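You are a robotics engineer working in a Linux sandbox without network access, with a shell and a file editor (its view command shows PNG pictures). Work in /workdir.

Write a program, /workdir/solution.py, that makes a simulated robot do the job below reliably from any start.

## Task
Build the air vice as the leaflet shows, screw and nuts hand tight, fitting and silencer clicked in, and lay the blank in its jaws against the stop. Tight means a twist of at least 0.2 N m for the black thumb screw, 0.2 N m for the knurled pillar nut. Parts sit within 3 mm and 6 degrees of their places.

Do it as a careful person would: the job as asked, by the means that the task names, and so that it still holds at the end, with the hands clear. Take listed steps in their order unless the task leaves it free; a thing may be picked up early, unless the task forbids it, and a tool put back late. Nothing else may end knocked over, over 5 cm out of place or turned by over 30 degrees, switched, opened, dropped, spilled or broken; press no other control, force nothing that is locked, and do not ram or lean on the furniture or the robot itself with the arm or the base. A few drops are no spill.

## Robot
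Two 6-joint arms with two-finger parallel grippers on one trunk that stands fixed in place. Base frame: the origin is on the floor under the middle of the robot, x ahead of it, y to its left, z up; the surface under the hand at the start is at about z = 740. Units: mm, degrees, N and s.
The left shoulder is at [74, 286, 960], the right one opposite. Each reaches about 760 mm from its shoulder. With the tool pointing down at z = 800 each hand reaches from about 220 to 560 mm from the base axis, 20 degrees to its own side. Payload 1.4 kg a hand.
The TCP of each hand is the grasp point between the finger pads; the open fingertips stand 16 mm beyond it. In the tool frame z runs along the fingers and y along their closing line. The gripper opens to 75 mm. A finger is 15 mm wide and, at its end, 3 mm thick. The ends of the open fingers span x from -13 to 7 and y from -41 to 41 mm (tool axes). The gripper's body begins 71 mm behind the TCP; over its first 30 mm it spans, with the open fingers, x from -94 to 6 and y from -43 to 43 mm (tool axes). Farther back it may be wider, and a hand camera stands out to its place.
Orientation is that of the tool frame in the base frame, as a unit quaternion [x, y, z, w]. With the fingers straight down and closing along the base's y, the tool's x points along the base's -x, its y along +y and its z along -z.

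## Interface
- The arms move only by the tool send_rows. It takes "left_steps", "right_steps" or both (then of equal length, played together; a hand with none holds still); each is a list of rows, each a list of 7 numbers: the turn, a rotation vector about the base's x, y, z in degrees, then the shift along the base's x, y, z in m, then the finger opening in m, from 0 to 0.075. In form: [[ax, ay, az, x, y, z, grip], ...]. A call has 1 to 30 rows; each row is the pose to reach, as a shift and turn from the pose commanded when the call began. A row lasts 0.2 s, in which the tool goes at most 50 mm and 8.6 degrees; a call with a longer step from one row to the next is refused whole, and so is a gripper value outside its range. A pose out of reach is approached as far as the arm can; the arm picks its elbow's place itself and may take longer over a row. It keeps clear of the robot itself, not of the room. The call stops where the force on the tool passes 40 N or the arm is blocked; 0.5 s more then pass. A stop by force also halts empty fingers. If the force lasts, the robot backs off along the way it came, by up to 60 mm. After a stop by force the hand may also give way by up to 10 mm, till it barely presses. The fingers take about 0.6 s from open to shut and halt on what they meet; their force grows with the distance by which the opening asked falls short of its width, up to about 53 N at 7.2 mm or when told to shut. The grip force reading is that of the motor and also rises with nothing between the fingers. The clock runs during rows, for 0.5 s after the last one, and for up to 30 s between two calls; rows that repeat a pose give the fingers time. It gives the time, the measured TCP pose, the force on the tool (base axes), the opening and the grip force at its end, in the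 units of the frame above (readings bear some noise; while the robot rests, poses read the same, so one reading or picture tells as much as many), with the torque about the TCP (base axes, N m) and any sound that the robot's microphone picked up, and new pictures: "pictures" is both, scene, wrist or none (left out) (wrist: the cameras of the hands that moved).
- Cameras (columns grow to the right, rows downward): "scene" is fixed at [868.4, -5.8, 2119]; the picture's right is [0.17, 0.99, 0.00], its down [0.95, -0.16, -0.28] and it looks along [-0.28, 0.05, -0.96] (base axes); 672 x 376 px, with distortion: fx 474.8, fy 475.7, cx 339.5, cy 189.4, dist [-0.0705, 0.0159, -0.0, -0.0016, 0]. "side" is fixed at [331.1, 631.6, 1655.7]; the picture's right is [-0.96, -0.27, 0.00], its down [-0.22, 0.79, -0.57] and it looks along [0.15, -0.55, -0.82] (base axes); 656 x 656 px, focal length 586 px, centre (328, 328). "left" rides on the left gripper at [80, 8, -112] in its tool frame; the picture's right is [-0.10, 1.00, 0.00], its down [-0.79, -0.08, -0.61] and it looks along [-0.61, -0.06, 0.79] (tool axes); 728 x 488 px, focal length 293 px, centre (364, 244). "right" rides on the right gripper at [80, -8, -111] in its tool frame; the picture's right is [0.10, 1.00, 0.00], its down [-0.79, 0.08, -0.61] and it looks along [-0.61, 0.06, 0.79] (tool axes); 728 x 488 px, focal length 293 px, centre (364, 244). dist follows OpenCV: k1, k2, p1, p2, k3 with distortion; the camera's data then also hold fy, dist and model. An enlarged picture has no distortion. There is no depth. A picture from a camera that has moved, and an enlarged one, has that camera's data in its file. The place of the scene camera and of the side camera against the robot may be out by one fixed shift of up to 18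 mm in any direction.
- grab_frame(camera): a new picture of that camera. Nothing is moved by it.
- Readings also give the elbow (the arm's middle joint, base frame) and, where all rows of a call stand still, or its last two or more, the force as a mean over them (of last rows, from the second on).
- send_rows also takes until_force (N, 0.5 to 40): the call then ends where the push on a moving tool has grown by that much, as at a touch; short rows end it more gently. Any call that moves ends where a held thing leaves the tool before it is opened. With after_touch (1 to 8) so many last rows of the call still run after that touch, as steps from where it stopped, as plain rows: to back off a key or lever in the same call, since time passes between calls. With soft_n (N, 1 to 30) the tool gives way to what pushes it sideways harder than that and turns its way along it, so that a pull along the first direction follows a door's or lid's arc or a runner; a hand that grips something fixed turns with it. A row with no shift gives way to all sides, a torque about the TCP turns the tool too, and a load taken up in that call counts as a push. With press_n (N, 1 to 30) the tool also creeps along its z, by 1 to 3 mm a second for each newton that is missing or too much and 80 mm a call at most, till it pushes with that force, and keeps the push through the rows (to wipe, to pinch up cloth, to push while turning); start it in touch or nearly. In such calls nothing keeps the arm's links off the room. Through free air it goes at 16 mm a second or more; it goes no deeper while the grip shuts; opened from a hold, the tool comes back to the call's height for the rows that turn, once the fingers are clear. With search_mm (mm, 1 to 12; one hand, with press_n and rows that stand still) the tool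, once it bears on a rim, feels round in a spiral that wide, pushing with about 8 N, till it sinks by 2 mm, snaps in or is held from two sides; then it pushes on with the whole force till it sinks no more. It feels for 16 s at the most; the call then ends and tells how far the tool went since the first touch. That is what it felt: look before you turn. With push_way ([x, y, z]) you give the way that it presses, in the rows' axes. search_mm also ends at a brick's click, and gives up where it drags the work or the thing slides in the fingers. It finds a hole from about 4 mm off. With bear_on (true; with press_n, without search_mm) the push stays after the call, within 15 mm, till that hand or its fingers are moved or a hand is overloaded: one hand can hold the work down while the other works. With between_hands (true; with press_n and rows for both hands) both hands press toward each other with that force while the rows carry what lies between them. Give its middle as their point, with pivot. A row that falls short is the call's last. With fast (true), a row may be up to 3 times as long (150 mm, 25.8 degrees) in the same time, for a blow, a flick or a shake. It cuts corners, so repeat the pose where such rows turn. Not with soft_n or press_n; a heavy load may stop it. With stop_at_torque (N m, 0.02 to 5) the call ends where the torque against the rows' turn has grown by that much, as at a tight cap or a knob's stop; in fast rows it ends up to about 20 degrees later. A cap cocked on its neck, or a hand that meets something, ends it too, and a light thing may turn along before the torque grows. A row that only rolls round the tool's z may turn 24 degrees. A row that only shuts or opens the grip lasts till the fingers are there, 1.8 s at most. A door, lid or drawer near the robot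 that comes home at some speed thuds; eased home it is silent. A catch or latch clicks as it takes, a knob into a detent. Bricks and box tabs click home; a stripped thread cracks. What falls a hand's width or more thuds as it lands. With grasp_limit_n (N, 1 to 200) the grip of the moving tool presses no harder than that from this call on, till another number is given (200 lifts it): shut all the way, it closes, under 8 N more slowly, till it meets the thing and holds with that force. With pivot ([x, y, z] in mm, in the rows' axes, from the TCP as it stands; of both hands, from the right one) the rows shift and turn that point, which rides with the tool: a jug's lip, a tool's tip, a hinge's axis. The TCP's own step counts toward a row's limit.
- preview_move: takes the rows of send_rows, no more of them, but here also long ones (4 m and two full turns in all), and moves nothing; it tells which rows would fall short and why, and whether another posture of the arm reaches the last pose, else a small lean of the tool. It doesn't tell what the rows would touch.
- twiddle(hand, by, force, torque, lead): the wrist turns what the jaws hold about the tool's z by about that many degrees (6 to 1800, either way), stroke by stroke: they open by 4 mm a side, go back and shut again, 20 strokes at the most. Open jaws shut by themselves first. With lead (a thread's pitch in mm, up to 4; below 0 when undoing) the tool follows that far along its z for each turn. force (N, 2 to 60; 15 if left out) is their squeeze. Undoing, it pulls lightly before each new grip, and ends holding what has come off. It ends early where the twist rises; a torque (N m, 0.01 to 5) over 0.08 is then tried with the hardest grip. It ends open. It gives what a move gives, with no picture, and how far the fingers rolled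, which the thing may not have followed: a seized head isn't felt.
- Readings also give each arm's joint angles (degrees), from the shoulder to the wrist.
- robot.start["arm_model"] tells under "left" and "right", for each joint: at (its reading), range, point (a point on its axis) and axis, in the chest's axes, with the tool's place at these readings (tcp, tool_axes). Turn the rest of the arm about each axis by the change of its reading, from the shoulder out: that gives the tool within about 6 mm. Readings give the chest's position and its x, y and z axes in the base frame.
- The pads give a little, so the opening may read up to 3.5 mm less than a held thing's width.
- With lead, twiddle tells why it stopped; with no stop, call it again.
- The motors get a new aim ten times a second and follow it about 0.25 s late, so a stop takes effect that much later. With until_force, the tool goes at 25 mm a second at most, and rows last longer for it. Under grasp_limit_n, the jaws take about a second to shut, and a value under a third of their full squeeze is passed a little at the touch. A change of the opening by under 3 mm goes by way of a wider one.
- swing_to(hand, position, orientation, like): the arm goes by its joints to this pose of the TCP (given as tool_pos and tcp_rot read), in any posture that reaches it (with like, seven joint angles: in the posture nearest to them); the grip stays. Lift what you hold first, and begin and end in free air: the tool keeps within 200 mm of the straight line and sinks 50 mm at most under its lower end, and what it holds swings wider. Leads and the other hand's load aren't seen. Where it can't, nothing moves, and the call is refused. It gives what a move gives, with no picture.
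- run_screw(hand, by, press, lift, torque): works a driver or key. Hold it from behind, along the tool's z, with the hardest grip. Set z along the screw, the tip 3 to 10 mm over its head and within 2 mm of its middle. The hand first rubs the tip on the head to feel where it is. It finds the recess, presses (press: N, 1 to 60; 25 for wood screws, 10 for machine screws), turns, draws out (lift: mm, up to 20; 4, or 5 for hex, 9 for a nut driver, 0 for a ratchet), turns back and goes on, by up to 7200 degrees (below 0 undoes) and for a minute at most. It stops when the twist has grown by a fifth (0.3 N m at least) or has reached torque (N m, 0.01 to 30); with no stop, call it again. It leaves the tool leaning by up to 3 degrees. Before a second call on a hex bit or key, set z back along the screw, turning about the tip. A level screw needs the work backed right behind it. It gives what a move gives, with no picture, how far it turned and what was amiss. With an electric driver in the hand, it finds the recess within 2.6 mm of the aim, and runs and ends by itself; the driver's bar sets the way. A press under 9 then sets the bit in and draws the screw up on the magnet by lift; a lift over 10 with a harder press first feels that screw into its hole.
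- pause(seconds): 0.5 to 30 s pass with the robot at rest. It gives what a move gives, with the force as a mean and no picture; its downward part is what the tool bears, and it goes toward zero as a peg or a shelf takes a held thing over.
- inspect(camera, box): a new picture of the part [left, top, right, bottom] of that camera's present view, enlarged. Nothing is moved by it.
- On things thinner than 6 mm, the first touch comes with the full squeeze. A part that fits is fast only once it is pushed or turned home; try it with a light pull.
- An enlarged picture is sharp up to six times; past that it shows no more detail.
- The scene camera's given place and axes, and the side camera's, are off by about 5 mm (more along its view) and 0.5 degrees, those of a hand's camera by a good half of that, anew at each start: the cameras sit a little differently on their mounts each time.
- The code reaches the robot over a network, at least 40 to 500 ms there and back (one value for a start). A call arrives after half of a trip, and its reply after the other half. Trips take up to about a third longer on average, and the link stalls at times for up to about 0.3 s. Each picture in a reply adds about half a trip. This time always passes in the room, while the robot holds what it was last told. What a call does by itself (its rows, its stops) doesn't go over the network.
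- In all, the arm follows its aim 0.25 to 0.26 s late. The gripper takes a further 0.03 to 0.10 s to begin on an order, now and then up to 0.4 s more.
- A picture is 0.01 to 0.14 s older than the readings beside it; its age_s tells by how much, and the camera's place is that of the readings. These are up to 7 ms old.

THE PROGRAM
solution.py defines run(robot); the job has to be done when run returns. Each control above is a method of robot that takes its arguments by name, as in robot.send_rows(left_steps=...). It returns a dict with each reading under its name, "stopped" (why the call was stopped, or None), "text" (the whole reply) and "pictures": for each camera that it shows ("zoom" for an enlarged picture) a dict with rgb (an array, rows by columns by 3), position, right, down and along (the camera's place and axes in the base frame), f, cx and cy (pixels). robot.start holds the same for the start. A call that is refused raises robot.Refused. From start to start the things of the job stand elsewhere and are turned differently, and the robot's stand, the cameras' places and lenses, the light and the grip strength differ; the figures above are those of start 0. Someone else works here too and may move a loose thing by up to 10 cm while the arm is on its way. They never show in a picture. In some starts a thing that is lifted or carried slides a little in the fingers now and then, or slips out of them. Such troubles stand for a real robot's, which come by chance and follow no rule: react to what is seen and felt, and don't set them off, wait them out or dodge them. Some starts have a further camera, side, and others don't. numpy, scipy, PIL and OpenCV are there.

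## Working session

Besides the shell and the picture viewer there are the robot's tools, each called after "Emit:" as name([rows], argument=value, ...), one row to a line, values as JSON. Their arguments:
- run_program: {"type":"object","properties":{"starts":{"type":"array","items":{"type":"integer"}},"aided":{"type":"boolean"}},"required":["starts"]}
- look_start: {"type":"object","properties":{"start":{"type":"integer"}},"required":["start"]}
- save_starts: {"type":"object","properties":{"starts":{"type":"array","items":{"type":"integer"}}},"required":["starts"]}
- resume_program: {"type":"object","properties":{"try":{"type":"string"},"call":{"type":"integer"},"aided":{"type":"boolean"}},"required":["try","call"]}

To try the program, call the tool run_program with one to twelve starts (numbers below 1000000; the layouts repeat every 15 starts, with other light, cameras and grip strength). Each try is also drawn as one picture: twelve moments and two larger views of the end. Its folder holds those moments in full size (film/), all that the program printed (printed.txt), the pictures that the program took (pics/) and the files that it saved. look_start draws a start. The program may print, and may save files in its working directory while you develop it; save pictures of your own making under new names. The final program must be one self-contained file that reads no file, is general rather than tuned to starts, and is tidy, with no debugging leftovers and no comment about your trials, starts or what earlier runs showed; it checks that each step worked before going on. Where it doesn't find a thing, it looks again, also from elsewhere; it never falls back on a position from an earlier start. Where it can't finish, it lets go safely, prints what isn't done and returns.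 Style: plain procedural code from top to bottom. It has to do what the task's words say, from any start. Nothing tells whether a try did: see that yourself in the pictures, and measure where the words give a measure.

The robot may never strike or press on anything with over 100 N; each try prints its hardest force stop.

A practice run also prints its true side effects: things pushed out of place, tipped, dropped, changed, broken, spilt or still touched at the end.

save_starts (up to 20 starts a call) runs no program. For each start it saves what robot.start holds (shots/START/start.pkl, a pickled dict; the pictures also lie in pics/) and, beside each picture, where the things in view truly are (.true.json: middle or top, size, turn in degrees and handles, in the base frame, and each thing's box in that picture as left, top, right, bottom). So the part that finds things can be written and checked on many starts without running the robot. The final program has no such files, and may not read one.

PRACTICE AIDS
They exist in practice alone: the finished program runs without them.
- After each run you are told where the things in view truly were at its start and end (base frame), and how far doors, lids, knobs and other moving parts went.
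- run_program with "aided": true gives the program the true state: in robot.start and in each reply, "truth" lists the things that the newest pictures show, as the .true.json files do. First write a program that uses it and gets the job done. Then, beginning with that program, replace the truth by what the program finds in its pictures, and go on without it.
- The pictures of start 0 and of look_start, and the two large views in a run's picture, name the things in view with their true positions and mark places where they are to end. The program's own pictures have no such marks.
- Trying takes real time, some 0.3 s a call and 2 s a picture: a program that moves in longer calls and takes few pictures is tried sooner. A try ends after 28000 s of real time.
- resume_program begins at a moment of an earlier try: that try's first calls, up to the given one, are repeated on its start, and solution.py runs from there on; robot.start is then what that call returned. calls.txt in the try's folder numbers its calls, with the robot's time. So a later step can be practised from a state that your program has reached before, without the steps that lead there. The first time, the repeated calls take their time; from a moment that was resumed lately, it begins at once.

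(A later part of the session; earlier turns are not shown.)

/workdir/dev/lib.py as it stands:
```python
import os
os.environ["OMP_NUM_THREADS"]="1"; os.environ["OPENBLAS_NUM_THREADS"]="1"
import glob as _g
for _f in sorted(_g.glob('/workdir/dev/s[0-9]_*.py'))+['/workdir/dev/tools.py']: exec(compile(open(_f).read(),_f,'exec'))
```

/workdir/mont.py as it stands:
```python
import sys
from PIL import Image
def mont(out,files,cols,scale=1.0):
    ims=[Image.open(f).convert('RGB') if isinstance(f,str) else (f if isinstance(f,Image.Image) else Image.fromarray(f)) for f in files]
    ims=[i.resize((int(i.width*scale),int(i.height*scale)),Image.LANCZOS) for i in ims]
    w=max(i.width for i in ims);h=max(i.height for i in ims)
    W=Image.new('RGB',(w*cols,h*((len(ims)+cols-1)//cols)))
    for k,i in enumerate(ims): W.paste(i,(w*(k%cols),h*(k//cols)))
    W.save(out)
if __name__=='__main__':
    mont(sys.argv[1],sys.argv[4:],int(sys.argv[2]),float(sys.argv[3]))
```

```bash
cd /workdir/dev; cat s8_plan.py; cat s2_shapes.py
```

```text
# ---------------------------------------------------------------- choosing grasps

NEVER = 1000.0
# Axes whose y, the fingers' closing line, runs along a thing's x, y or z.
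CLOSING = dict(x=rz(90), y=rz(0), z=np.roll(np.eye(3), 1, 0))
# Where things can be pinched: point, closing line, width, cost, room along the face.
PINCHES = dict(
    dowel=[((0, 0, 24), "y", 10, 0, 0)],
    pin=[((0, 0, 50), "y", 10, 0, 0)],
    screw=[((0, 0, 60), "y", 26, 0, 0)],
    nut=[((0, 0, 31), "y", 25, 0, 0), ((0, 0, 12), "y", 15, 3, 0)],
    fitting=[((0, 0, 24), "y", 14, 0, 0)],
    silencer=[((0, 0, 20), "y", 14, 0, 0)],
    fixed=[((-1, 0, 17), "x", 38, 0, 22), ((-2, 0, 16), "z", 32, 4, 0)],
    slider=[((0, 0, 16), "x", 40, 0, 14), ((0, 0, 20), "y", 50, 0, 12), ((0, 6, 16), "z", 32, 4, 0)],
    keeper=[((0, 0, 9), "x", 48, 0, 12), ((0, 8, 9), "x", 48, 0.3, 0), ((0, 0, 9), "y", 36, 0, 17)],
    cylinder=[((0, 0, 35), "x", 60, 0, 16), ((-1, 0, 30), "y", 50, 0, 18), ((21, 0, 28), "y", 50, 8, 0)],
    soft=[((5, 0, 28), "y", 56, 0, 0), ((5.8, 19, 33), "x", 11.6, 0.5, 0), ((5.8, -19, 33), "x", 11.6, 0.5, 0)],
    guard=[((0, 0, 28), "y", 51, 0, 10), ((0, 0, 37), "x", 32.8, 1, 20)],
    blank=[((0, 0, 14), "y", 56.4, 0, 22), ((0, 0, 14), "x", 64, 1, 19)],
)
# Each finger's gap to the thing, the hand's margin to everything else, and the cost of having no more.
CLEARANCES = ((3, 0, 5.0), (4.5, 2, 2.0), (6.5, 5, 0.6), (9, 9, 0.0))


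def rougher(kind, G, point, width, slide, axis):
    """Grasps that end up much like G once the fingers have squared the thing, with their extra costs."""
    model = SHAPES[kind]
    if kind in ROUND:
        turns = [(G[:3, :3] @ rz(skew), 4 + abs(skew) / 20 + 12 * abs(G[2, 2])) for skew in range(-90, 91, 15) if abs(G[2, 2]) < 0.5]
        return [(pose(R, model["middle"] - 1.25 * R @ PAD), extra) for R, extra in turns if np.ptp(model["corners"] @ R[:, 1]) < width + 18]
    found = [(shifted(about(rot(axis * np.radians(skew)), point) @ G, slide * share), abs(skew) / 6 + np.linalg.norm(slide * share) / 8)
             for skew in range(-40, 41, 10) for share in ((-1, 0, 1) if slide.any() else (0,))]
    wide = hand_points(OPEN, OPEN)
    return [(T, extra) for T, extra in found if extra and not inside(apply(T, wide), dict(kind=kind, T=np.eye(4)), 3.5).any()]


def grasps(kind):
    """The ways to hold a thing: tool pose in its frame, width, cost, and rougher ways that end up much the same."""
    found, thing = [], dict(kind=kind, T=np.eye(4))
    for (point, line, width, cost, room), flip in itertools.product(PINCHES[kind], (0,) if kind in ROUND else (0, 180)):
        snug, point, axes = hand_points(width + 3, width + 9), np.array(point, float), CLOSING[line]
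        for tilt in range(-180, 180, 5 if kind in ROUND else 10):
            R = axes @ rz(flip) @ ry(-tilt) @ DOWN
            G = pose(R, point - R @ PAD)
            if not inside(apply(G, snug), thing, 1.2).any():
                rough = rougher(kind, G, point, width, axes[:, 0] * room, axes[:, 2])
                found.append(SimpleNamespace(G=G, width=width, cost=cost, rough=rough))
    return found


def symmetries(kind):
    """The motions that leave a thing as it was."""
    turns = range(0, 360, 10) if kind in ROUND else (0, 180) if kind in ("slider", "guard", "blank") else (0,)
    flips = (0, 180) if kind in ("dowel", "blank", "keeper") else (0,)
    return np.array([about(ry(flip), SHAPES[kind]["middle"]) @ pose(rz(turn)) for flip in flips for turn in turns])


def clearance_maps(world, thing):
    heights = height_map(world, thing)
    return [widened(heights, margin) + 1 for _, margin, _ in CLEARANCES]


def pose_costs(arm, maps, poses, width, give):
    """How awkward each tool pose is, and its clearance. The hand may stay up to `give` higher than the pose."""
    flat = poses.reshape(-1, 4, 4)
    costs, levels = np.full(len(flat), NEVER), np.zeros(len(flat), int)
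    live = np.flatnonzero((flat[:, 2, 2] < -0.3) & (np.linalg.norm(flat[:, :3, 3] - arm.shoulder, axis=1) < 780))
    angles, room = readings_for(arm, flat[live])
    tilt = 1 + flat[live, 2, 2]
    posture = stretch(angles) ** 2 + (np.maximum(12 - room, 0) / 7) ** 2 + tilt + (np.maximum(tilt - 0.36, 0) / 0.18) ** 2
    live, posture = live[room > 0], posture[room > 0]
    for level, (heights, (gap, _, cost)) in enumerate(zip(maps, CLEARANCES)):
        points = hand_points(width, min(width + 2 * gap, OPEN) if width else 0)
        lift = np.concatenate([lift_needed(heights, flat[some], points) for some in np.array_split(live, len(live) // 2000 + 1)])
        live, posture, lift = live[lift <= give], posture[lift <= give], lift[lift <= give]
        total = posture + cost + 3 * (np.maximum(lift, 0) / give) ** 2
        levels[live[total < costs[live]]] = level
        costs[live] = np.minimum(costs[live], total)
    return costs.reshape(poses.shape[:-2]), levels.reshape(poses.shape[:-2])


def retry_costs(arm, poses):
    """The extra cost of tool poses that are much like those with which the arm has failed."""
    return sum(3 * (np.linalg.norm((poses - T) * (60, 60, 60, 1), axis=(-2, -1)) < 45) for T in arm.failures)


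def grasp_costs(world, maps, kind, poses, ways, give):
    """The cost of each arm holding the thing at each pose in each way, at its best symmetry."""
    alike = np.array(poses)[:, None] @ symmetries(kind)
    return np.array([np.transpose([pose_costs(arm, maps, alike @ way.G, way.width, give)[0].min(1) + way.cost for way in ways])
                     for arm in world.arms])


def free_spots(world, thing, radius):
    """Places spread over the free table within easy reach."""
    free = footprint(world.table) & (height_map(world, thing) < TABLE + 1)
    room = cv2.distanceTransform(free, cv2.DIST_L2, 5) * CELL - radius
    spots = np.argwhere(room[::5, ::5] > 8) * 5 * CELL + MAP_CORNER
    near, far = np.sort([np.linalg.norm(spots - arm.shoulder[:2], axis=1) for arm in world.arms], axis=0)
    merit = np.minimum(room[cells(spots)], 45) - np.maximum(np.abs(near - 450) - 50, 0) / 3 - np.maximum(far - 520, 0) / 15
    found = []
    while len(found) < 14 and merit.max(initial=-99) > -40:
        found.append(np.r_[spots[merit.argmax()], TABLE])
        merit[np.linalg.norm(spots - found[-1][:2], axis=1) < 50] = -99
    return found


def site(T, entry=0.0, give=3.0, cost=0.0, final=False, against=(0, 0, 0), press=0.0):
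    """A place for a thing. It meets its seat `entry` above it, and may be let go `give` above it.

    On its way down it is to touch a face or stop in the direction `against` of the base, aiming `press` beyond it.
    """
    return SimpleNamespace(T=T, entry=entry, give=give, cost=cost, final=final, against=against, press=press)


def stopovers(world, thing, lying):
    """Where the thing can be put down to be taken anew."""
    kind, found = thing["kind"], []
    for i, rest in enumerate(rests(kind)[:None if lying else 1]):
        if kind in ("screw", "pin") and i == 0 or kind in ("pin", "silencer") and lean(rest) > 170:
            continue
        radius = np.linalg.norm(apply(rest, SHAPES[kind]["corners"])[:, :2], axis=1).max()
        rolls = kind in ROUND and abs(rest[2, 2]) < 0.99
        if rolls and lean(thing["T"]) > 150:
            rest = resting(kind, ry(105))
        turns = range(0, 360, 20) if rolls or kind not in ROUND else [0]
        found += [site(pose(rz(turn), spot) @ rest, cost=4 * rolls + 2 * (kind in ("dowel", "fitting", "silencer")))
                  for spot in free_spots(world, thing, radius + 20 * (kind in ROUND)) for turn in turns]
    depth = SINKS.get(kind)
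    heights = widened(height_map(world, thing), 14)
    for rack, (x, y, z, radius) in itertools.product(of_kind(world.things, "rack"), RACK_HOLES if depth else []):
        T = pose(p=apply(rack["T"], (x, y, z - depth)))
        if radius > 5 and heights[cells(T[:3, 3])] < TABLE + RACK_TOP + 3:
            found.append(site(T, depth, 4))
    return found


def settled(kind, T):
    """The pose that a round thing falls into when it is let go at T on the table."""
    rest = min(rests(kind), key=lambda rest: abs(lean(rest) - lean(T)))
    turn = heading(T[:, 2:]) - heading(rest[:, 2:])
    return pose(rz(turn), (*middle(dict(kind=kind, T=T))[:2], TABLE)) @ rest


def plan(world, thing, goal):
    """Chooses how to take the thing on its way to goal: a grasp, and the sites that it may go to, with their costs."""
    kind, maps = thing["kind"], clearance_maps(world, thing)
    ways = world.grasps[kind] = world.grasps.get(kind) or grasps(kind)
    direct = 2 * grasp_costs(world, maps, kind, [goal.T], ways, goal.give)[:, 0]
    picks = []
    for (a, arm), (w, way) in itertools.product(enumerate(world.arms), enumerate(ways)):
        holds, extras = zip((way.G, 0), *way.rough)
        poses = (thing["T"] @ symmetries(kind))[:, None] @ np.array(holds)
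        for rough, width in ((slice(1), way.width), (slice(1, None), min(way.width + 14, OPEN - 6))):
            costs, levels = pose_costs(arm, maps, poses[:, rough], width, 4.0)
            costs = costs + extras[rough] + way.cost + retry_costs(arm, poses[:, rough])
            if costs.min(initial=NEVER) < NEVER:
                i = np.unravel_index(costs.argmin(), costs.shape)
                picks.append(SimpleNamespace(arm=arm, T=poses[:, rough][i], G=way.G, width=way.width, rough=bool(rough.start), cost=costs[i],
                                             opening=min(width + 2 * CLEARANCES[levels[i]][0], OPEN), index=(a, w)))
    onward, sites = np.full_like(direct, NEVER), []

    def total(pick):
        return pick.cost + min(onward[pick.index], NEVER if pick.rough else direct[pick.index])

    for lying, enough in ((False, direct.min() + 5), (True, direct.min() + 30)):
        if picks and min(map(total, picks)) > enough:
            sites = stopovers(world, thing, lying)
            if sites:
                costs = grasp_costs(world, maps, kind, [s.T for s in sites], ways, 4.0)
                fees = np.array([s.cost + 4 for s in sites])
                for _ in range(5):
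                    values = fees + (costs + np.minimum(direct, onward)[:, None]).min((0, 2))
                    onward = (costs + values[:, None]).min(1)
                for s, value in zip(sites, values):
                    s.cost = value
    if min(map(total, picks), default=NEVER) >= NEVER:
        return SimpleNamespace(thing=thing, total=NEVER)
    best = min(picks, key=total)
    trace("plan", kind, best.arm.name, "rough" * best.rough, "pick", best.cost, "direct", direct[best.index], direct.min(), "via", onward[best.index], "tilt", 180 - lean(best.T), "J3", readings_for(best.arm, best.T)[0][2])
    return SimpleNamespace(**vars(best), thing=thing, total=total(best), sites=sites + [goal] * (not best.rough))


def seat(x, y, z, turn=0, **how):
    return site(pose(rz(turn), (x, y, z)), final=True, **how)


# The leaflet's steps, with each part's place on the base.
STEPS = [
    ("dowel", seat(-116, 26, DECK - 13.6, entry=13.6, give=8)),
    ("dowel", seat(-116, -26, DECK - 13.6, entry=13.6, give=8)),
    ("fixed", seat(-111, 0, DECK, entry=16.4)),
    ("screw", seat(-116, 0, DECK - 2.5, entry=34.5)),
    ("slider", seat(2.8, 0, DECK, entry=6.1)),
    ("keeper", seat(13.1, 45, RAIL, entry=23.3)),
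    ("keeper", seat(13.1, -45, RAIL, 180, entry=23.3)),
    ("cylinder", seat(92.2, 0, DECK, entry=23.4)),
    *[("nut", seat(x, y, RAIL + 17.5, entry=5.8)) for y in (52, -52) for x in (13.1, 92.2)],
    ("soft", seat(-92, 0, DECK, entry=21.5, give=14, against=(-1, 0, 0), press=1.5)),
    ("soft", seat(-17.2, 0, DECK, 180, entry=21.5, give=14, against=(1, 0, 0), press=1.5)),
    ("guard", seat(42.5, 0, DECK, entry=16, give=15)),
    ("silencer", seat(74.2, 0, DECK + 34, entry=8, give=1)),
    ("fitting", seat(110.2, 0, DECK + 34, entry=8, give=1)),
    ("pin", seat(-54.7, 37.6, DECK - 13.6, entry=13.6)),
    ("blank", seat(-54.6, 0.6, DECK + 35, 90, entry=5, against=(0, 1, 0))),
]


def finger(side):
    """One finger, with its flat inner face at y = 0 of the tool frame."""
    def section(x0, x1, thickness, z):
        return [(x0, 0, z), (x1, 0, z), (x1, side * thickness, z), (x0, side * thickness, z)]
    tip, waist, root = section(-6, 5.8, 2.7, 16), section(-26.9, 6.6, 7, -11.3), section(-62, 7, 22.6, -50)
    heel = section(-60, 0, 19, -42) + section(-97, 7, 28, -55) + section(-97, 7, 28, -71)
    return shape(lumps=[tip + waist, waist + root, heel],
                 lines=[(tip[0], tip[1]), (tip[1], tip[2]), (tip[2], waist[2]), (waist[2], root[2]), (tip[0], waist[0])])


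# Each thing's frame is at the middle of its foot. The base's x runs from the fixed jaw to the cylinder.
DECK, RAIL, RACK_TOP = 21.6, 27.7, 16.0
PLATE = [(-15.1, -36.5, DECK), (58.3, -36.5, DECK), (58.3, 36.5, DECK), (-15.1, 36.5, DECK)]
RACK_HOLES = [(x, -28, RACK_TOP, 5.5 if x < 0 else 4.2) for x in (-112, -67, -22, 23, 68)]
STEM = upright(0, 0, [(3.1, 0), (3.9, 0.9), (3.9, 8)])
SHAPES = dict(
    base=shape([(-135, 135, -64.9, 64.9, 0, DECK), (-15.8, 135, 36.6, 64.9, DECK, RAIL),
                (-15.8, 135, -64.9, -36.6, DECK, RAIL)],
               [upright(x, y, [(3.7, RAIL), (3.7, 49.5), (2.9, 51)]) for x in (13.1, 92.2) for y in (-52, 52)]
               + [upright(x, y, [(2.9, RAIL), (2.9, 32.8), (1.7, 34.8)]) for x in (-1.9, 28.1) for y in (-52, 52)],
               [(-116, 26, DECK, 5.1), (-116, -26, DECK, 5.1), (-116, 0, DECK, 4.2), (-54.7, 37.6, DECK, 5.1)],
               [(PLATE[i - 1], PLATE[i]) for i in range(4)], step=2),
    rack=shape([(-135, 135, -52, 52, 0, RACK_TOP)],
               [upright(x, 28, [(3.7, RACK_TOP), (3.7, 26.6), (2.5, 28)]) for x in (-112, -58, -4, 50, 113)],
               RACK_HOLES, step=2),
    leaflet=shape(lumps=[block(0, 230, -210, 210, 0, 4) + [(150, -210, 280), (150, 210, 280)]], step=2,
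                  lines=[((0, -210, 4), (0, 210, 4)), ((0, -210, 4), (20, -210, 41)), ((0, 210, 4), (20, 210, 41))]),
    spacer=shape(lathes=[upright(0, 0, [(9, 0), (9, 14)])], holes=[(0, 0, 14, 4.3), (0, 0, 0, 4.3)]),
    dowel=shape(lathes=[upright(0, 0, [(3.5, 0), (5, 1.7), (5, 28.3), (3.5, 30)])]),
    fixed=shape([(-19, 9.9, -38, 38, 0, 32)] + t_slot(19, -1, 38),
                holes=[(-5, y, z, r) for y, r in ((-26, 5.35), (0, 4.25), (26, 5.35)) for z in (0, 32)]),
    screw=shape(lathes=[upright(0, 0, [(2.8, 0), (3.9, 1.5), (3.9, 42), (8, 42), (8, 52), (12.95, 52), (12.95, 66)])]),
    slider=shape([(-10.9, 10.9, -25, 25, 0, 32), (-20, 20, 25, 36, 0, 5.7), (-20, 20, -36, -25, 0, 5.7)]
                 + t_slot(-20, 1, 25) + t_slot(20, -1, 25)),
    keeper=shape([(-24, 24, -18, 18, 0, 10)],
                 holes=[(x, 7, z, r) for x, r in ((-15.1, 3.8), (0, 4.7), (15.1, 3.8)) for z in (0, 10)]),
    cylinder=shape([(-30, 30, -25, 25, 0, 42), (-20, 20, 25, 63, 6, 15.9), (-20, 20, -63, -25, 6, 15.9)],
                   [(pose(ry(-90), (0, 0, 20.3)), [(9.9, 30), (9.9, 31), (3.9, 31), (3.9, 74), (8.2, 74), (8.2, 78)])],
                   [(0, y, z, 4.5) for y in (-52, 52) for z in (6, 15.9)] + [(x, 0, 42, 4.25) for x in (-18, 18)]),
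    nut=shape(lathes=[upright(0, 0, [(7.5, 0), (7.5, 23.8), (12.6, 23.8), (12.25, 37)])],
              holes=[(0, 0, 37, 4.3), (0, 0, 0, 4.3)]),
    soft=shape([(0, 7.6, -28, 28, 0, 40), (7.6, 11.6, -28, 28, 0, 35), (-4.7, 0, -4.4, 4.4, 10.5, 31.8),
                (-9.1, -4.7, -9.3, 9.3, 10.5, 31.8)]),
    guard=shape([(-16.4, 16.4, -25.5, 25.5, 33.6, 36.3), (-16.4, 16.4, 22.7, 25.5, 0, 33.6),
                 (-16.4, 16.4, -25.5, -22.7, 0, 33.6)]),
    silencer=shape(lathes=[STEM, upright(0, 0, [(6.9, 16), (5.2, 30), (4.1, 31.1)])], lumps=[drum(7.8, 8, 16)]),
    fitting=shape(lathes=[STEM, upright(0, 0, [(7, 16), (7, 27)])], holes=[(0, 0, 27, 2.9)], lumps=[drum(7.8, 8, 16)]),
    pin=shape(lathes=[upright(0, 0, [(3.6, 0), (5, 1.6), (5, 51.6), (5, 64.5), (3.8, 66)])]),
    blank=shape([(-32, 32, -28.2, 28.2, 0, 19)]),
    beam=shape([(-79, 163, -433, 433, 798, 860)], lumps=[drum(42, 860, 960, 60) + (0, y, 0) for y in (-300, 300)], step=6),
    finger=finger(1),
    thumb=finger(-1),
    palm=shape(lumps=[block(-97, 7, -45, 45, -90, -64), drum(33, -250, -90, -44)]),
    limb=shape(lumps=[block(-75, 45, -50, 50, -40, 300)]),
)
ROUND = ("dowel", "screw", "nut", "spacer", "silencer", "fitting", "pin")
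```

```bash
cd /workdir; W=150 dev/G 061_start115 40 170 bear height peck bearings vice | head -70
```

```text
40 closely dowel 0.92 119 [-2.01 1.83 -0.6 -0.2 0.34 -0.03]
41 alight [2.1 0.2 -0.6 0.1 -0.2 0.2] J3 91 False
42 gripped 8.50 [0.57 -0.88 0.82 -0.06 -0.06 -0.13]
43 site True 0.28 [619. 313. 748.] gap 9
46 DROP dowel [620. 313. 817.]
46 TROUBLE drop
59 group base 0.90 0 [-0.31 -0.03 0. 0. -0.01 -0.08]
59 group rack 0.96 0 [0.19 0.08 -0. -0. -0. 0.03]
61 alight [0.8 0.7 -0.4 0.1 -0.1 -0.1] J3 49 True
63 alight [-0. 0.2 -0.3 -0.1 -0. 0.1] J3 40 True
64 examine ['dowel'] [571. 276. 767.] dowel 0.73 [573. 275. 767.] 89.44
64 plan dowel left pick 0.09 direct 0.30 0.27 via 1000.00 tilt 24.95 J3 81.65
65 alight [1. -0.3 1.2 0.2 -0.3 0.] J3 78 True
66 closely dowel 0.91 107 [-1.22 -2.4 0.3 0.18 -0.19 -0.]
67 alight [0.3 0.4 0.5 0.1 -0.1 0.1] J3 81 False
68 gripped 8.50 [0.21 0.25 -0.75 -0.14 0.12 -0.01]
69 site True 0.31 [619. 313. 748.] gap 9
70 alight [-0.2 0.4 -0.1 0. -0. -0.] J3 61 True
73 held dowel 0.91 82 [0.31 -0.1 0.04 -0.24 0.19 0.12]
74 alight [-0.3 -0.2 0.3 -0. -0. -0.2] J3 62 False
81 HOME? dowel 0.93 79 [0.19 0.65 -0.6 0.2 -0.36 -0.01]
81 DONE dowel
81 TROUBLE the dowel is out of reach
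94 group base 0.89 0 [0.07 0.04 0. 0. -0.01 -0.02]
94 group rack 0.96 0 [0.04 0.05 -0. -0. -0. -0.04]
96 alight [1.5 -0.1 1.1 0.1 -0.3 -0.2] J3 49 True
98 alight [-0.2 0.1 -0.4 -0. -0.2 0.] J3 39 True
99 examine ['dowel'] [571. 275. 767.] dowel 0.74 [572. 275. 766.] 95.84
99 TROUBLE the dowel is out of reach
112 group base 0.89 0 [0. -0.01 0. 0. -0.01 0.]
112 group rack 0.96 0 [0.06 0.03 -0. -0. -0. 0.03]
114 alight [0.5 0.4 0.3 -0.2 -0. -0.1] J3 39 True
116 alight [0.5 0.5 -0.1 -0.2 0. -0.1] J3 49 True
117 examine ['dowel'] [571. 276. 767.] dowel 0.74 [572. 275. 766.] 90.04
117 TROUBLE the dowel is out of reach
130 group base 0.90 0 [-0.01 0.01 0. 0. -0.01 0.]
130 group rack 0.96 0 [-0.03 -0.01 -0. -0. -0. 0.06]
132 alight [0.5 0.1 -0.2 -0.1 -0. 0.1] J3 39 True
134 alight [-0.2 0.2 0.1 -0.1 -0.1 -0.1] J3 49 True
135 examine ['dowel'] [571. 275. 767.] dowel 0.68 [572. 275. 766.] 92.07
139 alight [0.5 -0.2 -0.1 0.1 -0.1 0.] J3 58 True
141 alight [0.2 1.2 0.4 0.2 -0. -0.] J3 52 True
142 examine ['dowel'] [504. -110. 798.] dowel 0.24 [483. -124. 823.] 69.35
143 alight [-0.7 -0.5 -0.6 -0. -0.1 0.1] J3 116 True
145 alight [0.9 -0.1 -0.1 -0. 0. -0.2] J3 54 True
147 alight [-0.4 -0.4 -0.6 -0.1 0. 0.] J3 94 True
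149 alight [-0.9 0. 0.1 0.2 0.3 0.1] J3 78 True
154 alight [0.5 0.2 0.7 0.1 -0.2 -0.] J3 83 True
156 alight [-0.2 0.1 -0.3 -0.1 0.1 0.1] J3 57 True
158 alight [0.1 0.1 -0.8 -0.1 -0.1 -0.] J3 84 True
160 alight [-0. -0.2 -0.3 -0.1 0.1 -0.2] J3 87 True
162 alight [0.7 0.3 1.3 0.4 -0.1 -0.] J3 43 True
165 HOME? dowel 0.60 82 [1.07 -0.48 -3.04 0.51 1.91 -0.02]
165 DONE dowel
165 plan keeper left rough pick 5.01 direct 2000.60 2.07 via 7.97 tilt 50.38 J3 47.88
166 alight [-0.2 -0.5 -0.5 0.1 0.3 0.2] J3 45 True
167 closely keeper 0.91 312 [0.22 -1.08 0.9 0.52 0.45 0.1]
168 alight [0.4 0.5 0.3 0.1 0. -0.1] J3 45 False
169 gripped 47.50 [0.74 -0.26 0.92 0.08 -0. 0.06]
170 site False 7.54 [440. 100. 740.] gap 9
```

```bash
cd /workdir; W=150 dev/G 061_start116 525 610 bear height peck bearings vice | head -50; echo ======; W=150 dev/G 061_start227 688 835 bear height peck bearings vice | head -60
```

```text
525 alight [0.5 -0.6 -1.2 -0.1 0. 0.2] J3 92 False
526 gripped 61.10 [0.18 0.86 1.17 -0.02 0.08 0.03]
527 site True 0.00 [370. -201. 762.] gap 9
530 DROP cylinder [404. -331. 825.]
530 TROUBLE drop
547 group base 0.94 0 [-0.02 0.01 0. -0. 0. 0.]
547 group rack 0.96 0 [-0.02 -0. 0. 0. -0. -0.02]
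549 alight [1.6 -0.9 1.4 -0.1 -0.4 -0.1] J3 94 True
551 alight [-0.1 0.7 -0.5 0. -0. -0.] J3 129 True
552 flat cylinder 0.37
552 examine ['cylinder'] [420. -445. 758.] cylinder 0.37 [390. -475. 771.] 0.03
553 alight [-0.7 -0.6 -0. -0.1 0.1 -0.1] J3 81 True
555 alight [-0.4 0.6 0.2 -0.2 0.2 0.] J3 91 True
556 examine ['cylinder'] [429. -516. 758.] cylinder 0.75 [436. -488. 763.] 3.79
556 plan cylinder right pick 0.00 direct 0.00 0.00 via 1000.00 tilt 0.00 J3 92.63
557 alight [-0.6 0.1 -0.3 0. 0.2 -0.] J3 89 True
558 closely cylinder 0.47 487 [-0.43 -0.5 2.01 -1.48 -3.37 -0.06]
558 TROUBLE the cylinder is not where it was
575 group base 0.94 0 [0. -0. 0. -0. 0. 0.]
575 group rack 0.96 0 [-0. 0.01 0. 0. -0. -0.02]
575 gone cylinder 0.28 [437. -488. 761.]
577 alight [1.4 -1.1 0.7 0.1 -0.1 0.] J3 89 True
579 alight [-1.5 0.6 -0.5 -0.1 0.2 -0.1] J3 126 True
580 examine ['cylinder'] [430. -464. 758.] cylinder 0.85 [437. -489. 763.] 3.76
580 plan cylinder right pick 0.00 direct 0.00 0.00 via 1000.00 tilt 0.00 J3 80.27
581 alight [-0.4 0.6 -0.3 0.2 -0.2 0.1] J3 76 True
582 closely cylinder 0.50 514 [-1.61 0.85 1.75 -1.64 -3.29 0.21]
582 TROUBLE the cylinder is not where it was
599 group base 0.94 0 [0. -0. 0. -0. 0. -0.]
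599 group rack 0.96 0 [0.01 0. -0. 0. -0. -0.]
599 gone cylinder 0.33 [437. -490. 761.]
601 alight [0.5 -0.1 0.7 -0.1 -0.3 -0.] J3 81 True
603 alight [-0.3 -0.4 0.3 -0.2 -0.1 -0.3] J3 81 True
604 examine ['cylinder'] [429. -516. 758.] cylinder 0.78 [436. -488. 763.] 3.40
604 plan cylinder right pick 0.23 direct 0.47 0.00 via 1000.00 tilt 40.00 J3 133.25
605 alight [-0.1 -1. -1.2 -0.3 0.1 -0.1] J3 130 True
606 closely cylinder 0.32 450 [0.64 -1.54 2.95 -1.74 -3.79 -0.37]
606 TROUBLE the cylinder is not where it was
======
690 DROP silencer [375. -180. 837.]
690 TROUBLE drop
701 group base 0.86 0 [0.13 -0.05 0. -0. -0. -0.]
701 group rack 0.97 0 [-0.02 0. 0. -0. -0. -0.01]
703 alight [1.5 -1.4 -0.4 -0.1 -0.3 -0.] J3 86 True
705 alight [0.5 0.7 -0.7 0. -0. -0.1] J3 100 True
706 examine ['silencer'] [402. -237. 767.] silencer -0.56 [384. -213. 788.] 30.00
707 alight [-0.1 -0.3 1.2 0.1 -0.2 0.1] J3 62 True
709 alight [-1. 1.6 -0.3 0.2 -0.2 0.1] J3 63 True
710 examine ['silencer'] [471. -137. 758.] silencer 0.41 [475. -155. 771.] 95.15
711 alight [-0.7 -0.8 -1.2 0.1 0.2 0.1] J3 47 True
713 alight [-0.7 -0.7 0.5 -0.1 0. -0.2] J3 81 True
714 examine ['silencer'] [545. -305. 758.] silencer 0.38 [558. -331. 781.] 46.31
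715 alight [-1.1 0.7 -1.4 -0.1 0.1 0.] J3 97 True
717 alight [-0.1 -0.7 1.3 0.1 -0.1 -0.1] J3 56 True
718 examine ['silencer'] [518. -85. 758.] silencer 0.21 [492. -98. 744.] 95.75
719 alight [1.4 0.6 0.1 0.3 -0.1 -0.1] J3 105 True
721 alight [-0.9 0.4 0.8 0.1 -0.2 0.2] J3 106 True
722 examine ['silencer'] [200. -10. 758.] silencer 0.23 [176. 14. 754.] 148.91
724 alight [0.5 -1.4 -0.1 -0.2 -0.1 0.2] J3 113 True
726 alight [-0.2 0.6 -0.2 0.3 -0.1 0.] J3 127 True
727 examine ['silencer'] [295. -511. 762.] silencer 0.31 [279. -529. 779.] 135.80
728 alight [2. -0.8 0.3 -0.1 -0. -0.1] J3 129 True
730 alight [-2. 0.8 -0.4 -0.2 0.2 -0.1] J3 143 True
731 examine ['silencer'] [273. -246. 758.] silencer 0.26 [288. -268. 752.] 79.15
732 alight [-1.1 0.9 -0.9 0.2 0.3 0.1] J3 84 True
734 alight [-0.4 0.4 -1.2 -0. 0.4 0.1] J3 70 True
736 alight [-0.5 -0.4 0.4 -0.3 0. 0.] J3 117 True
738 alight [0.2 0.9 0.7 0.1 0.2 0.] J3 65 True
740 alight [-0. -0.5 -0.1 -0.1 0.2 -0.1] J3 112 True
745 alight [-0.7 -0.5 -0. -0. 0.3 -0.2] J3 85 True
747 alight [1.4 0.7 0.3 -0.1 -0.3 0.3] J3 111 True
749 alight [-1. -0.4 -1.3 0. 0.2 0.1] J3 108 True
754 alight [0.1 0.1 0.2 0.3 -0.4 -0.1] J3 100 True
757 HOME? silencer 0.36 128 [-1.66 2.75 -3.08 1.47 -1.28 -0.02]
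758 alight [0.6 -0.5 -1.2 -0. -0.1 -0.2] J3 110 True
761 HOME? silencer 0.54 75 [-6.57 7.68 -15.14 13.61 4.17 2.77]
761 TROUBLE the silencer is not to be seen at its place
772 group base 0.86 0 [0.11 -0.03 0. -0. -0. -0.]
772 group rack 0.96 0 [0.01 -0. 0. 0. -0. 0.01]
774 alight [1.5 -1.4 0.1 -0.1 -0.2 0.1] J3 96 True
776 alight [-0.8 0.7 0.4 0.2 -0.1 0.1] J3 104 True
777 examine ['silencer'] [402. -237. 767.] silencer 0.44 [417. -212. 785.] 86.99
778 alight [-0.3 0.3 -1.1 0. 0.1 0.1] J3 62 True
780 alight [0.5 0. 1.1 0.2 -0.3 0.] J3 63 True
781 examine ['silencer'] [471. -137. 758.] silencer 0.40 [475. -153. 767.] 93.93
782 alight [-0.2 0.6 0.5 0.1 -0.1 -0.2] J3 46 True
784 alight [-1.2 -0.8 -1.2 0.1 0.1 -0.1] J3 81 True
785 examine ['silencer'] [545. -305. 758.] silencer 0.35 [569. -281. 781.] 29.42
786 alight [-1.5 -0.2 -0.1 -0. 0.3 -0.2] J3 97 True
788 alight [0.4 0.2 -1. 0.1 -0. -0.] J3 56 True
789 examine ['silencer'] [517. -85. 758.] silencer 0.24 [494. -99. 745.] 98.93
790 alight [0.7 -0.3 0.1 -0.1 0. -0.] J3 103 True
792 alight [-0.5 0.6 0.5 -0. 0.2 0.2] J3 118 True
793 examine ['silencer'] [201. -5. 758.] silencer 0.23 [178. 13. 750.] 92.01
794 alight [0.6 -0.9 -0.3 -0.2 -0.3 0.2] J3 113 True
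796 alight [-0.6 0.6 0.8 0.2 0.1 -0.] J3 126 True
797 examine ['silencer'] [295. -511. 762.] silencer 0.31 [297. -528. 768.] 131.82
798 alight [0.4 0.2 -0.7 -0.1 -0.1 -0.1] J3 129 True
800 alight [-1.9 0.4 -0. -0.3 -0. -0.1] J3 143 True
```

```bash
cd /workdir; ls runs/061_start115/o | sed -n 1,200p | grep -E "examine" | head -8; ls runs/061_start113/o | grep examine | head; ls runs/061_start227/o | grep examine | grep -E "^0?70[56]"; ls runs/061_start116/o | grep -E "55[68]"; W=150 dev/G 061_start113 138 182 bear height peck bearings vice alight; W=150 dev/G 061_start117 553 636 bear height peck bearings vice alight; W=150 dev/G 061_start111 727 772 bear height peck bearings vice alight
```

```text
0064_4_examine.jpg
0064_5_examine.jpg
0099_11_examine.jpg
0099_12_examine.jpg
0117_14_examine.jpg
0117_15_examine.jpg
0135_17_examine.jpg
0135_18_examine.jpg
0038_2_examine.jpg
0038_3_examine.jpg
0060_6_examine.jpg
0060_7_examine.jpg
0154_30_examine.jpg
0154_31_examine.jpg
0195_43_examine.jpg
0195_44_examine.jpg
0199_45_examine.jpg
0199_46_examine.jpg
0706_156_examine.jpg
0706_157_examine.jpg
0556_113_examine.jpg
0556_114_examine.jpg
0558_115_closely.jpg
140 DROP dowel [500. 260. 815.]
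140 TROUBLE drop
149 group base 0.88 0 [-0.15 -0.16 -0. -0.01 0.01 0.]
149 group rack 0.97 0 [0.04 0.04 0. -0. -0. -0.01]
154 examine ['dowel'] [444. -262. 775.] dowel 0.39 [424. -282. 788.] 49.49
177 HOME? dowel 0.50 60 [-1.24 0.23 -1.58 1.38 -0.49 -0.12]
181 HOME? dowel 0.35 59 [-0.56 -0.06 -7.08 -0.81 0.3 0.01]
181 TROUBLE the dowel is not to be seen at its place
555 DROP slider [595. 141. 875.]
555 TROUBLE drop
566 group base 0.84 0 [0.12 0.32 -0. 0.02 -0. -0.01]
566 group rack 0.96 0 [-0.01 -0. -0. -0. -0. 0.]
566 gone soft 0.18 [694. 325. 760.]
566 gone silencer 0.32 [418. -252. 756.]
571 examine ['slider', 'soft', 'spacer', 'silencer'] [643. 430. 758.] spacer 0.47 [630. 437. 757.] 89.27
575 examine ['slider', 'soft', 'spacer', 'silencer'] [691. 362. 758.] soft 0.95 [722. 341. 750.] 89.64
579 flat spacer 0.43
579 examine ['slider', 'spacer', 'silencer'] [618. 403. 758.] slider 0.44 [645. 394. 762.] 169.28
583 flat spacer 0.64
583 examine ['slider', 'spacer', 'silencer'] [729. 369. 758.] spacer 0.64 [703. 374. 753.] 117.76
590 examine ['slider', 'spacer', 'silencer'] [415. -233. 758.] silencer 0.93 [418. -252. 753.] 0.44
597 flat spacer 0.25
597 examine ['slider', 'spacer'] [713. 309. 758.] slider 0.33 [738. 289. 781.] 144.08
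604 flat spacer 0.48
604 examine ['slider', 'spacer'] [497. -72. 798.] spacer 0.48 [469. -94. 819.] 106.11
608 flat spacer 0.40
608 examine ['slider', 'spacer'] [862. -488. 758.] spacer 0.40 [882. -475. 763.] 26.29
631 HOME? slider 0.32 656 [0.43 -0.58 2. 0.75 1.01 0.52]
635 HOME? slider 0.20 637 [1.13 -1.14 1.5 0.91 0.4 0.27]
635 TROUBLE the slider is not to be seen at its place
729 DROP soft [461. 154. 849.]
729 TROUBLE drop
745 group base 0.85 0 [-0. -0.05 0. -0. 0. 0.01]
745 group rack 0.98 0 [0. -0. 0. -0. 0. -0.01]
750 examine ['soft'] [527. 221. 767.] soft 0.90 [500. 210. 771.] 89.78
750 TROUBLE the soft is out of reach
766 group base 0.86 0 [0. 0.01 0. -0. 0. 0.01]
766 group rack 0.98 0 [0. -0.01 -0. -0. 0. 0.]
771 examine ['soft'] [527. 221. 767.] soft 0.90 [500. 210. 771.] 89.64
771 TROUBLE the soft is out of reach
```

```bash
cd /workdir; ls runs/061_start113/o | grep -E "again|home" | head -8; ls runs/061_start117/o | grep -E "^05(6|7)" ; python3 mont.py v/m.png 3 0.8 runs/061_start115/o/0099_11_examine.jpg runs/061_start227/o/0706_156_examine.jpg runs/061_start116/o/0558_115_closely.jpg runs/061_start113/o/0177*home.jpg runs/061_start111/o/0750*examine.jpg
```

```text
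0055_5_again.jpg
0076_11_home.jpg
0149_29_again.jpg
0177_40_home.jpg
0181_41_home.jpg
0190_42_again.jpg
0222_55_home.jpg
0226_56_home.jpg
0566_128_again.jpg
0571_129_examine.jpg
0571_130_examine.jpg
0575_131_examine.jpg
0575_132_examine.jpg
0579_133_examine.jpg
0579_134_examine.jpg
```

View /workdir/v/m.png

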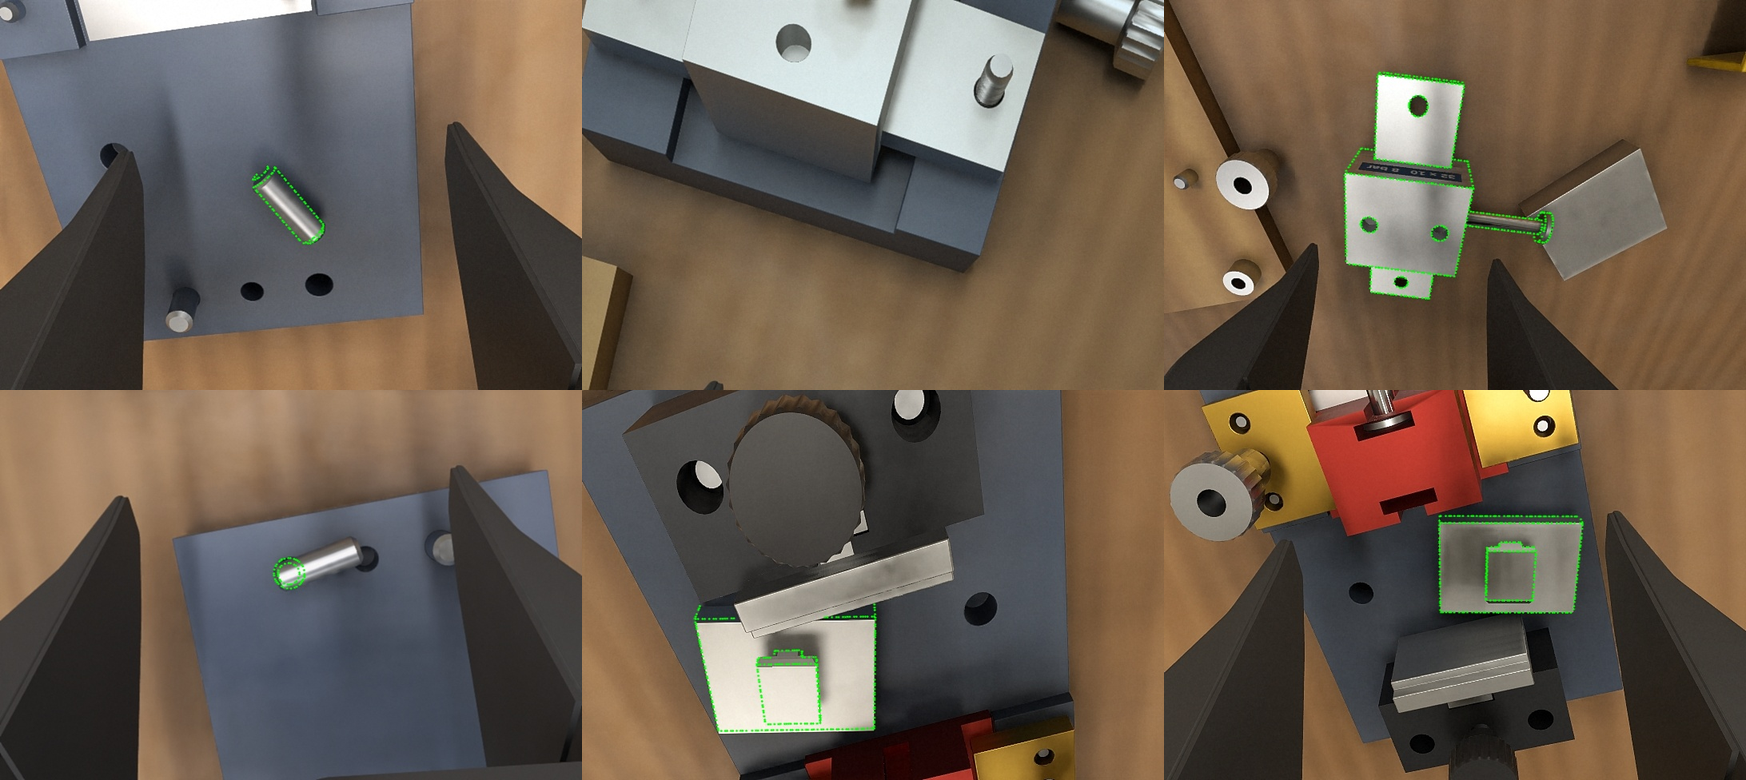

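```bash
cd /workdir/dev; cat z1.py q3.py; sed -n '/^def odd_spots/,$p' s5_find.py; sed -n '/^def levels/,/^def odd_spots/p' s5_find.py | head -150; ls ../runs/061_start115/ck | head -30 | tr '\n' ' '
```

```text
from lib import *
import re
from PIL import Image
def load_view(run,n,T):
    calls=[int(l.split()[0]) for l in open(f'../runs/{run}/calls.txt') if l.split()[-1] in ('inspect','grab_frame')]
    files=sorted(glob.glob(f'../runs/{run}/pics/*.png'),key=lambda f:int(os.path.basename(f).split('_')[0]))
    f=[files[calls.index(n)-len(calls)]]
    j=json.load(open(f[0][:-4]+'.json')); j['rgb']=np.array(Image.open(f[0]).convert('RGB'))
    return dict(make_view(j),T=T)
def state(run,n):
    cks=sorted(int(os.path.basename(f)[:-4]) for f in glob.glob(f'../runs/{run}/ck/[0-9]*.pkl'))
    return pickle.load(open(f'../runs/{run}/ck/{max(k for k in cks if k<=n)}.pkl','rb'))[0]
if __name__=='__main__':
  for run in sys.argv[1:]:
    for l in open(f'../runs/{run}/log.txt'):
        m=re.match(r'\[(\d+) .*?\] closely (\w+) (\S+) \d+ \[(.*?)\]',l)
        if not m: continue
        n=int(m[1]); w=state(run,n); arm=[a for a in w.arms if not a.parked][0]
        th=min(of_kind(w.things,m[2]),key=lambda t:np.linalg.norm(middle(t)-hand(arm)[:3,3]))
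        v=load_view(run,n,hand(arm)@arm.camera)
        if v is None: continue
        r=search([th],[v],solids(w,th),spread((4,4,6),(.5,.5,2)),middle(th),16)
        sd=np.sqrt(np.diag(np.linalg.inv(r['known']+np.linalg.inv(spread((4,4,6),(.5,.5,2))))))[2]
        print(run[-2:],n,arm.name[0],m[2][:5],'%.2f>%.2f'%(float(m[3]),r['support']),'z %.1f>%.1f(%.1f)'%(float(m[4].split()[2]),pose_twist(r['X'],middle(th))[2],sd),middle(th)[:2].round().astype(int),arm.angles[1:4].round().astype(int))
# can each part be righted from each rest?
from z1 import *
import lib
lib.trace=lambda *a:None
def world_at(run,kind):
    n=0
    for l in open(f'../runs/{run}/log.txt'):
        if 'DONE' in l:
            if l.split()[-1]==kind: break
            n=int(l[1:].split()[0])
    w=state(run,n or 45); w.grasps={}
    for a in w.arms: a.local=np.eye(4); a.failures=[]
    return w
def chain(w,thing,place):
    kind=thing['kind']; goal=SimpleNamespace(**dict(vars(place),T=w.base['T']@place.T)); s=''; t0=time.time()
    for hop in range(8):
        p=plan(w,thing,goal)
        if p.total>=NEVER: s+=' NEVER'; break
        forget(w,thing); p.arm.held=thing; thing['in_hand']=inv(p.T)@thing['T']
        if p.rough: thing['in_hand']=about((nearest_alike(kind,inv(p.G),thing['in_hand'])@inv(thing['in_hand']))[:3,:3],PAD)@thing['in_hand']
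        try: t=choose_site(w,p.arm,p.sites,p.width)
        except Trouble: s+=' NOSITE'; p.arm.held=None; w.things.append(thing); break
        H=hand_for(p.arm,t.T); p.arm.held=None; thing['T']=settled(kind,t.T) if kind in ROUND and not t.entry else t.T; w.things.append(thing)
        s+=' %s%s%.0f/%.0f>%.0f'%(p.arm.name[0],'~'*p.rough,p.cost,180-lean(p.T),180-lean(H))+('=%.0f'%t.cost if t.final else '(%s)'%''.join('%+.0f'%x for x in t.T[2,:3]).replace('+0','0').replace('-0','0').replace('1',''))
        if t.final: break
    return s+' [%.0fs]'%(time.time()-t0)
if __name__=='__main__':
  run=sys.argv[1]
  for kind in sys.argv[2:]:
    w=world_at(run,kind); place=[p for k,p in STEPS if k==kind][0]
    thing=[t for t in of_kind(w.things,kind) if not t.get('home')][0]
    spot=free_spots(w,thing,45)[0]
    for rest in rests(kind)[1:]:
        thing['T']=pose(rz(30),spot)@rest
        print(kind,rest[2,:3],spot[:2],chain(w,thing,place),flush=True)
def odd_spots(top, things, table):
    """Places where the view from above shows corners that no known thing accounts for, the plainest first."""
    image = cv2.GaussianBlur(np.log(halved(top, 1) + 25), (0, 0), 0.8)
    mask = cv2.erode(paint(np.zeros(image.shape[:2], np.uint8), project(top, table)[0] / 2, 1), np.ones((9, 33)))
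    mask &= cv2.erode(unexplained(top, of_kind(things, "leaflet")), np.ones((15, 15)))
    for pixel in project(top, visible_edges(top, things, [], 2.0, 99999)[0])[0] / 2:
        cv2.circle(mask, np.rint(pixel).astype(int), 3, 0, -1)
    gx, gy = (np.tanh(2 * cv2.Sobel(image, -1, *way)) * mask[..., None] for way in ((1, 0), (0, 1)))
    xx, yy, xy = (cv2.GaussianBlur(g.mean(2), (0, 0), 7) for g in (gx * gx, gy * gy, gx * gy))
    odd, spots = xx + yy - np.hypot(xx - yy, 2 * xy), []
    while odd.max() > 0.1 and len(spots) < 8:
        blobs = cv2.connectedComponents(np.uint8(odd > 0.35 * odd.max()))[1]
        blob = blobs == blobs.flat[odd.argmax()]
        spots.append(2.0 * np.argwhere(blob).mean(0)[::-1])
        odd[cv2.dilate(np.uint8(blob), np.ones((15, 15))) > 0] = 0
    return spots


def of_kind(things, kind):
    return [thing for thing in things if thing["kind"] == kind]
def levels(things, kind, T):
    """The heights at which a thing with its foot about there may stand."""
    found = {0}
    for rack in of_kind(things, "rack"):
        x, y, _ = apply(inv(rack["T"]), T[:3, 3])
        if abs(x) < 140 and abs(y) < 57:
            found = {RACK_TOP} | (found if abs(x) > 130 or abs(y) > 47 else set())
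            for u, v, _, radius in RACK_HOLES if kind in SINKS else ():
                if np.hypot(x - u, y - v) < 6 and (radius > 5 or kind not in ("pin", "dowel")):
                    found = {RACK_TOP - SINKS[kind]}
    return found


def candidates(top, things, kind, most):
    """Standing things of a kind that the view from above shows besides the known ones."""
    tint = tint_map(top, kind)
    if kind not in ("rack", "slider", "fitting", "silencer"):
        light = top["cache"]["colours"][..., 2] > (-0.2 if kind in ("dowel", "pin") else -9)
        tint = np.maximum(tint, light * (tint_map(top, "table") < 0.1) * np.where(halved(top, 1)[..., 1] > 215, 0.7, 0.4))
    tint = np.float32(tint * unexplained(top, things))
    poses = [resting(kind, ry(tilt)) for tilt in ((0, 180) if kind == "nut" else (0,))]
    seen = sorted((s for rest in poses for s in sightings(top, tint, kind, rest, most)), key=lambda s: -s[0])
    found = []
    for score, T, height, pixel in seen[:most + len(poses) - 1]:
        for level, turn in itertools.product((0, 4, 8, RACK_TOP), LOOK_ALIKE.get(kind, [0])):
            thing = dict(kind=kind, T=shifted(T, on_level(top, pixel, TABLE + level + height)), doubt=1.5)
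            thing["T"] = about(rz(turn), middle(thing)) @ thing["T"]
            if level in levels(things, kind, thing["T"]):
                if kind == "rack":
                    thing["T"] = search([thing], [top], things, spread((12, 12, 0.3), (0.3, 0.3, 1.5)), middle(thing), 12)["X"] @ thing["T"]
                result = fit([thing], [top], things, spread((3, 3, 15 if kind == "base" else 0.3), (0.3, 0.3, 5)), middle(thing), 3)
                clear = (result["support"] + score) * min(1, result["count"] / 12) - 0.1 * (lean(T) > 1)
                found.append(dict(thing, T=result["X"] @ thing["T"], clear=clear))
    return found


def inside(points, thing, grown=0.0):
    """Which points lie within the thing."""
    planes = SHAPES[thing["kind"]]["planes"]
    return (planes[..., :3] @ apply(inv(thing["T"]), points).T + planes[..., 3:] < grown).all(1).any(0)


def overlap(eye, one, other):
    """Whether two things that were seen from eye can only be two readings of the same thing."""
    def covered(a, b):
        points = apply(a["T"], SHAPES[a["kind"]]["corners"]) * 0.6 + 0.4 * middle(a)
        return hidden(eye + 1.2 * (points - eye), eye, [b]).mean() + 2 * inside(points, b).mean()
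    return max(covered(one, other), covered(other, one)) > 0.45


def find(top, things, wanted, least, ghosts=()):
    """Adds to things the clearest sightings of the wanted kinds, up to their numbers. Ghosts are sightings known to be false."""
    found, taken = [], list(ghosts)
    for kind, number in wanted.items():
        if len(of_kind(things, kind)) < number:
            found += candidates(top, things, kind, number + 2)
    for thing in sorted(found, key=lambda thing: -thing["clear"]):
        if (thing["clear"] > least and len(of_kind(things, thing["kind"])) < wanted[thing["kind"]]
                and not any(overlap(top["T"][:3, 3], thing, other) for other in taken)):
            things.append(thing)
            taken.append(thing)


def odd_spots(top, things, table):
100.pkl 113.pkl 114.pkl 116.pkl 118.pkl 131.pkl 132.pkl 134.pkl 136.pkl 138.pkl 139.pkl 141.pkl 143.pkl 145.pkl 147.pkl 149.pkl 15.pkl 151.pkl 153.pkl 154.pkl 156.pkl 158.pkl 16.pkl 160.pkl 162.pkl 166.pkl 168.pkl 169.pkl 170.pkl 171.pkl 
```

```bash
cd /workdir; ls runs/061_start227/ runs/061_start227/film | head -40; python3 mont.py v/m.png 2 0.8 runs/061_start227/o/070[0-3]*again.jpg runs/061_start117/o/0566_128_again.jpg
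```

```text
runs/061_start227/:
calls.txt
ck
film
film.png
log.txt
o
pics
printed.txt
solution.py

runs/061_start227/film:
00_0s.png
01_55s.png
02_165s.png
03_274s.png
04_441s.png
05_799s.png
06_953s.png
07_1252s.png
08_1509s.png
09_1786s.png
10_2280s.png
11_2440s.png
```

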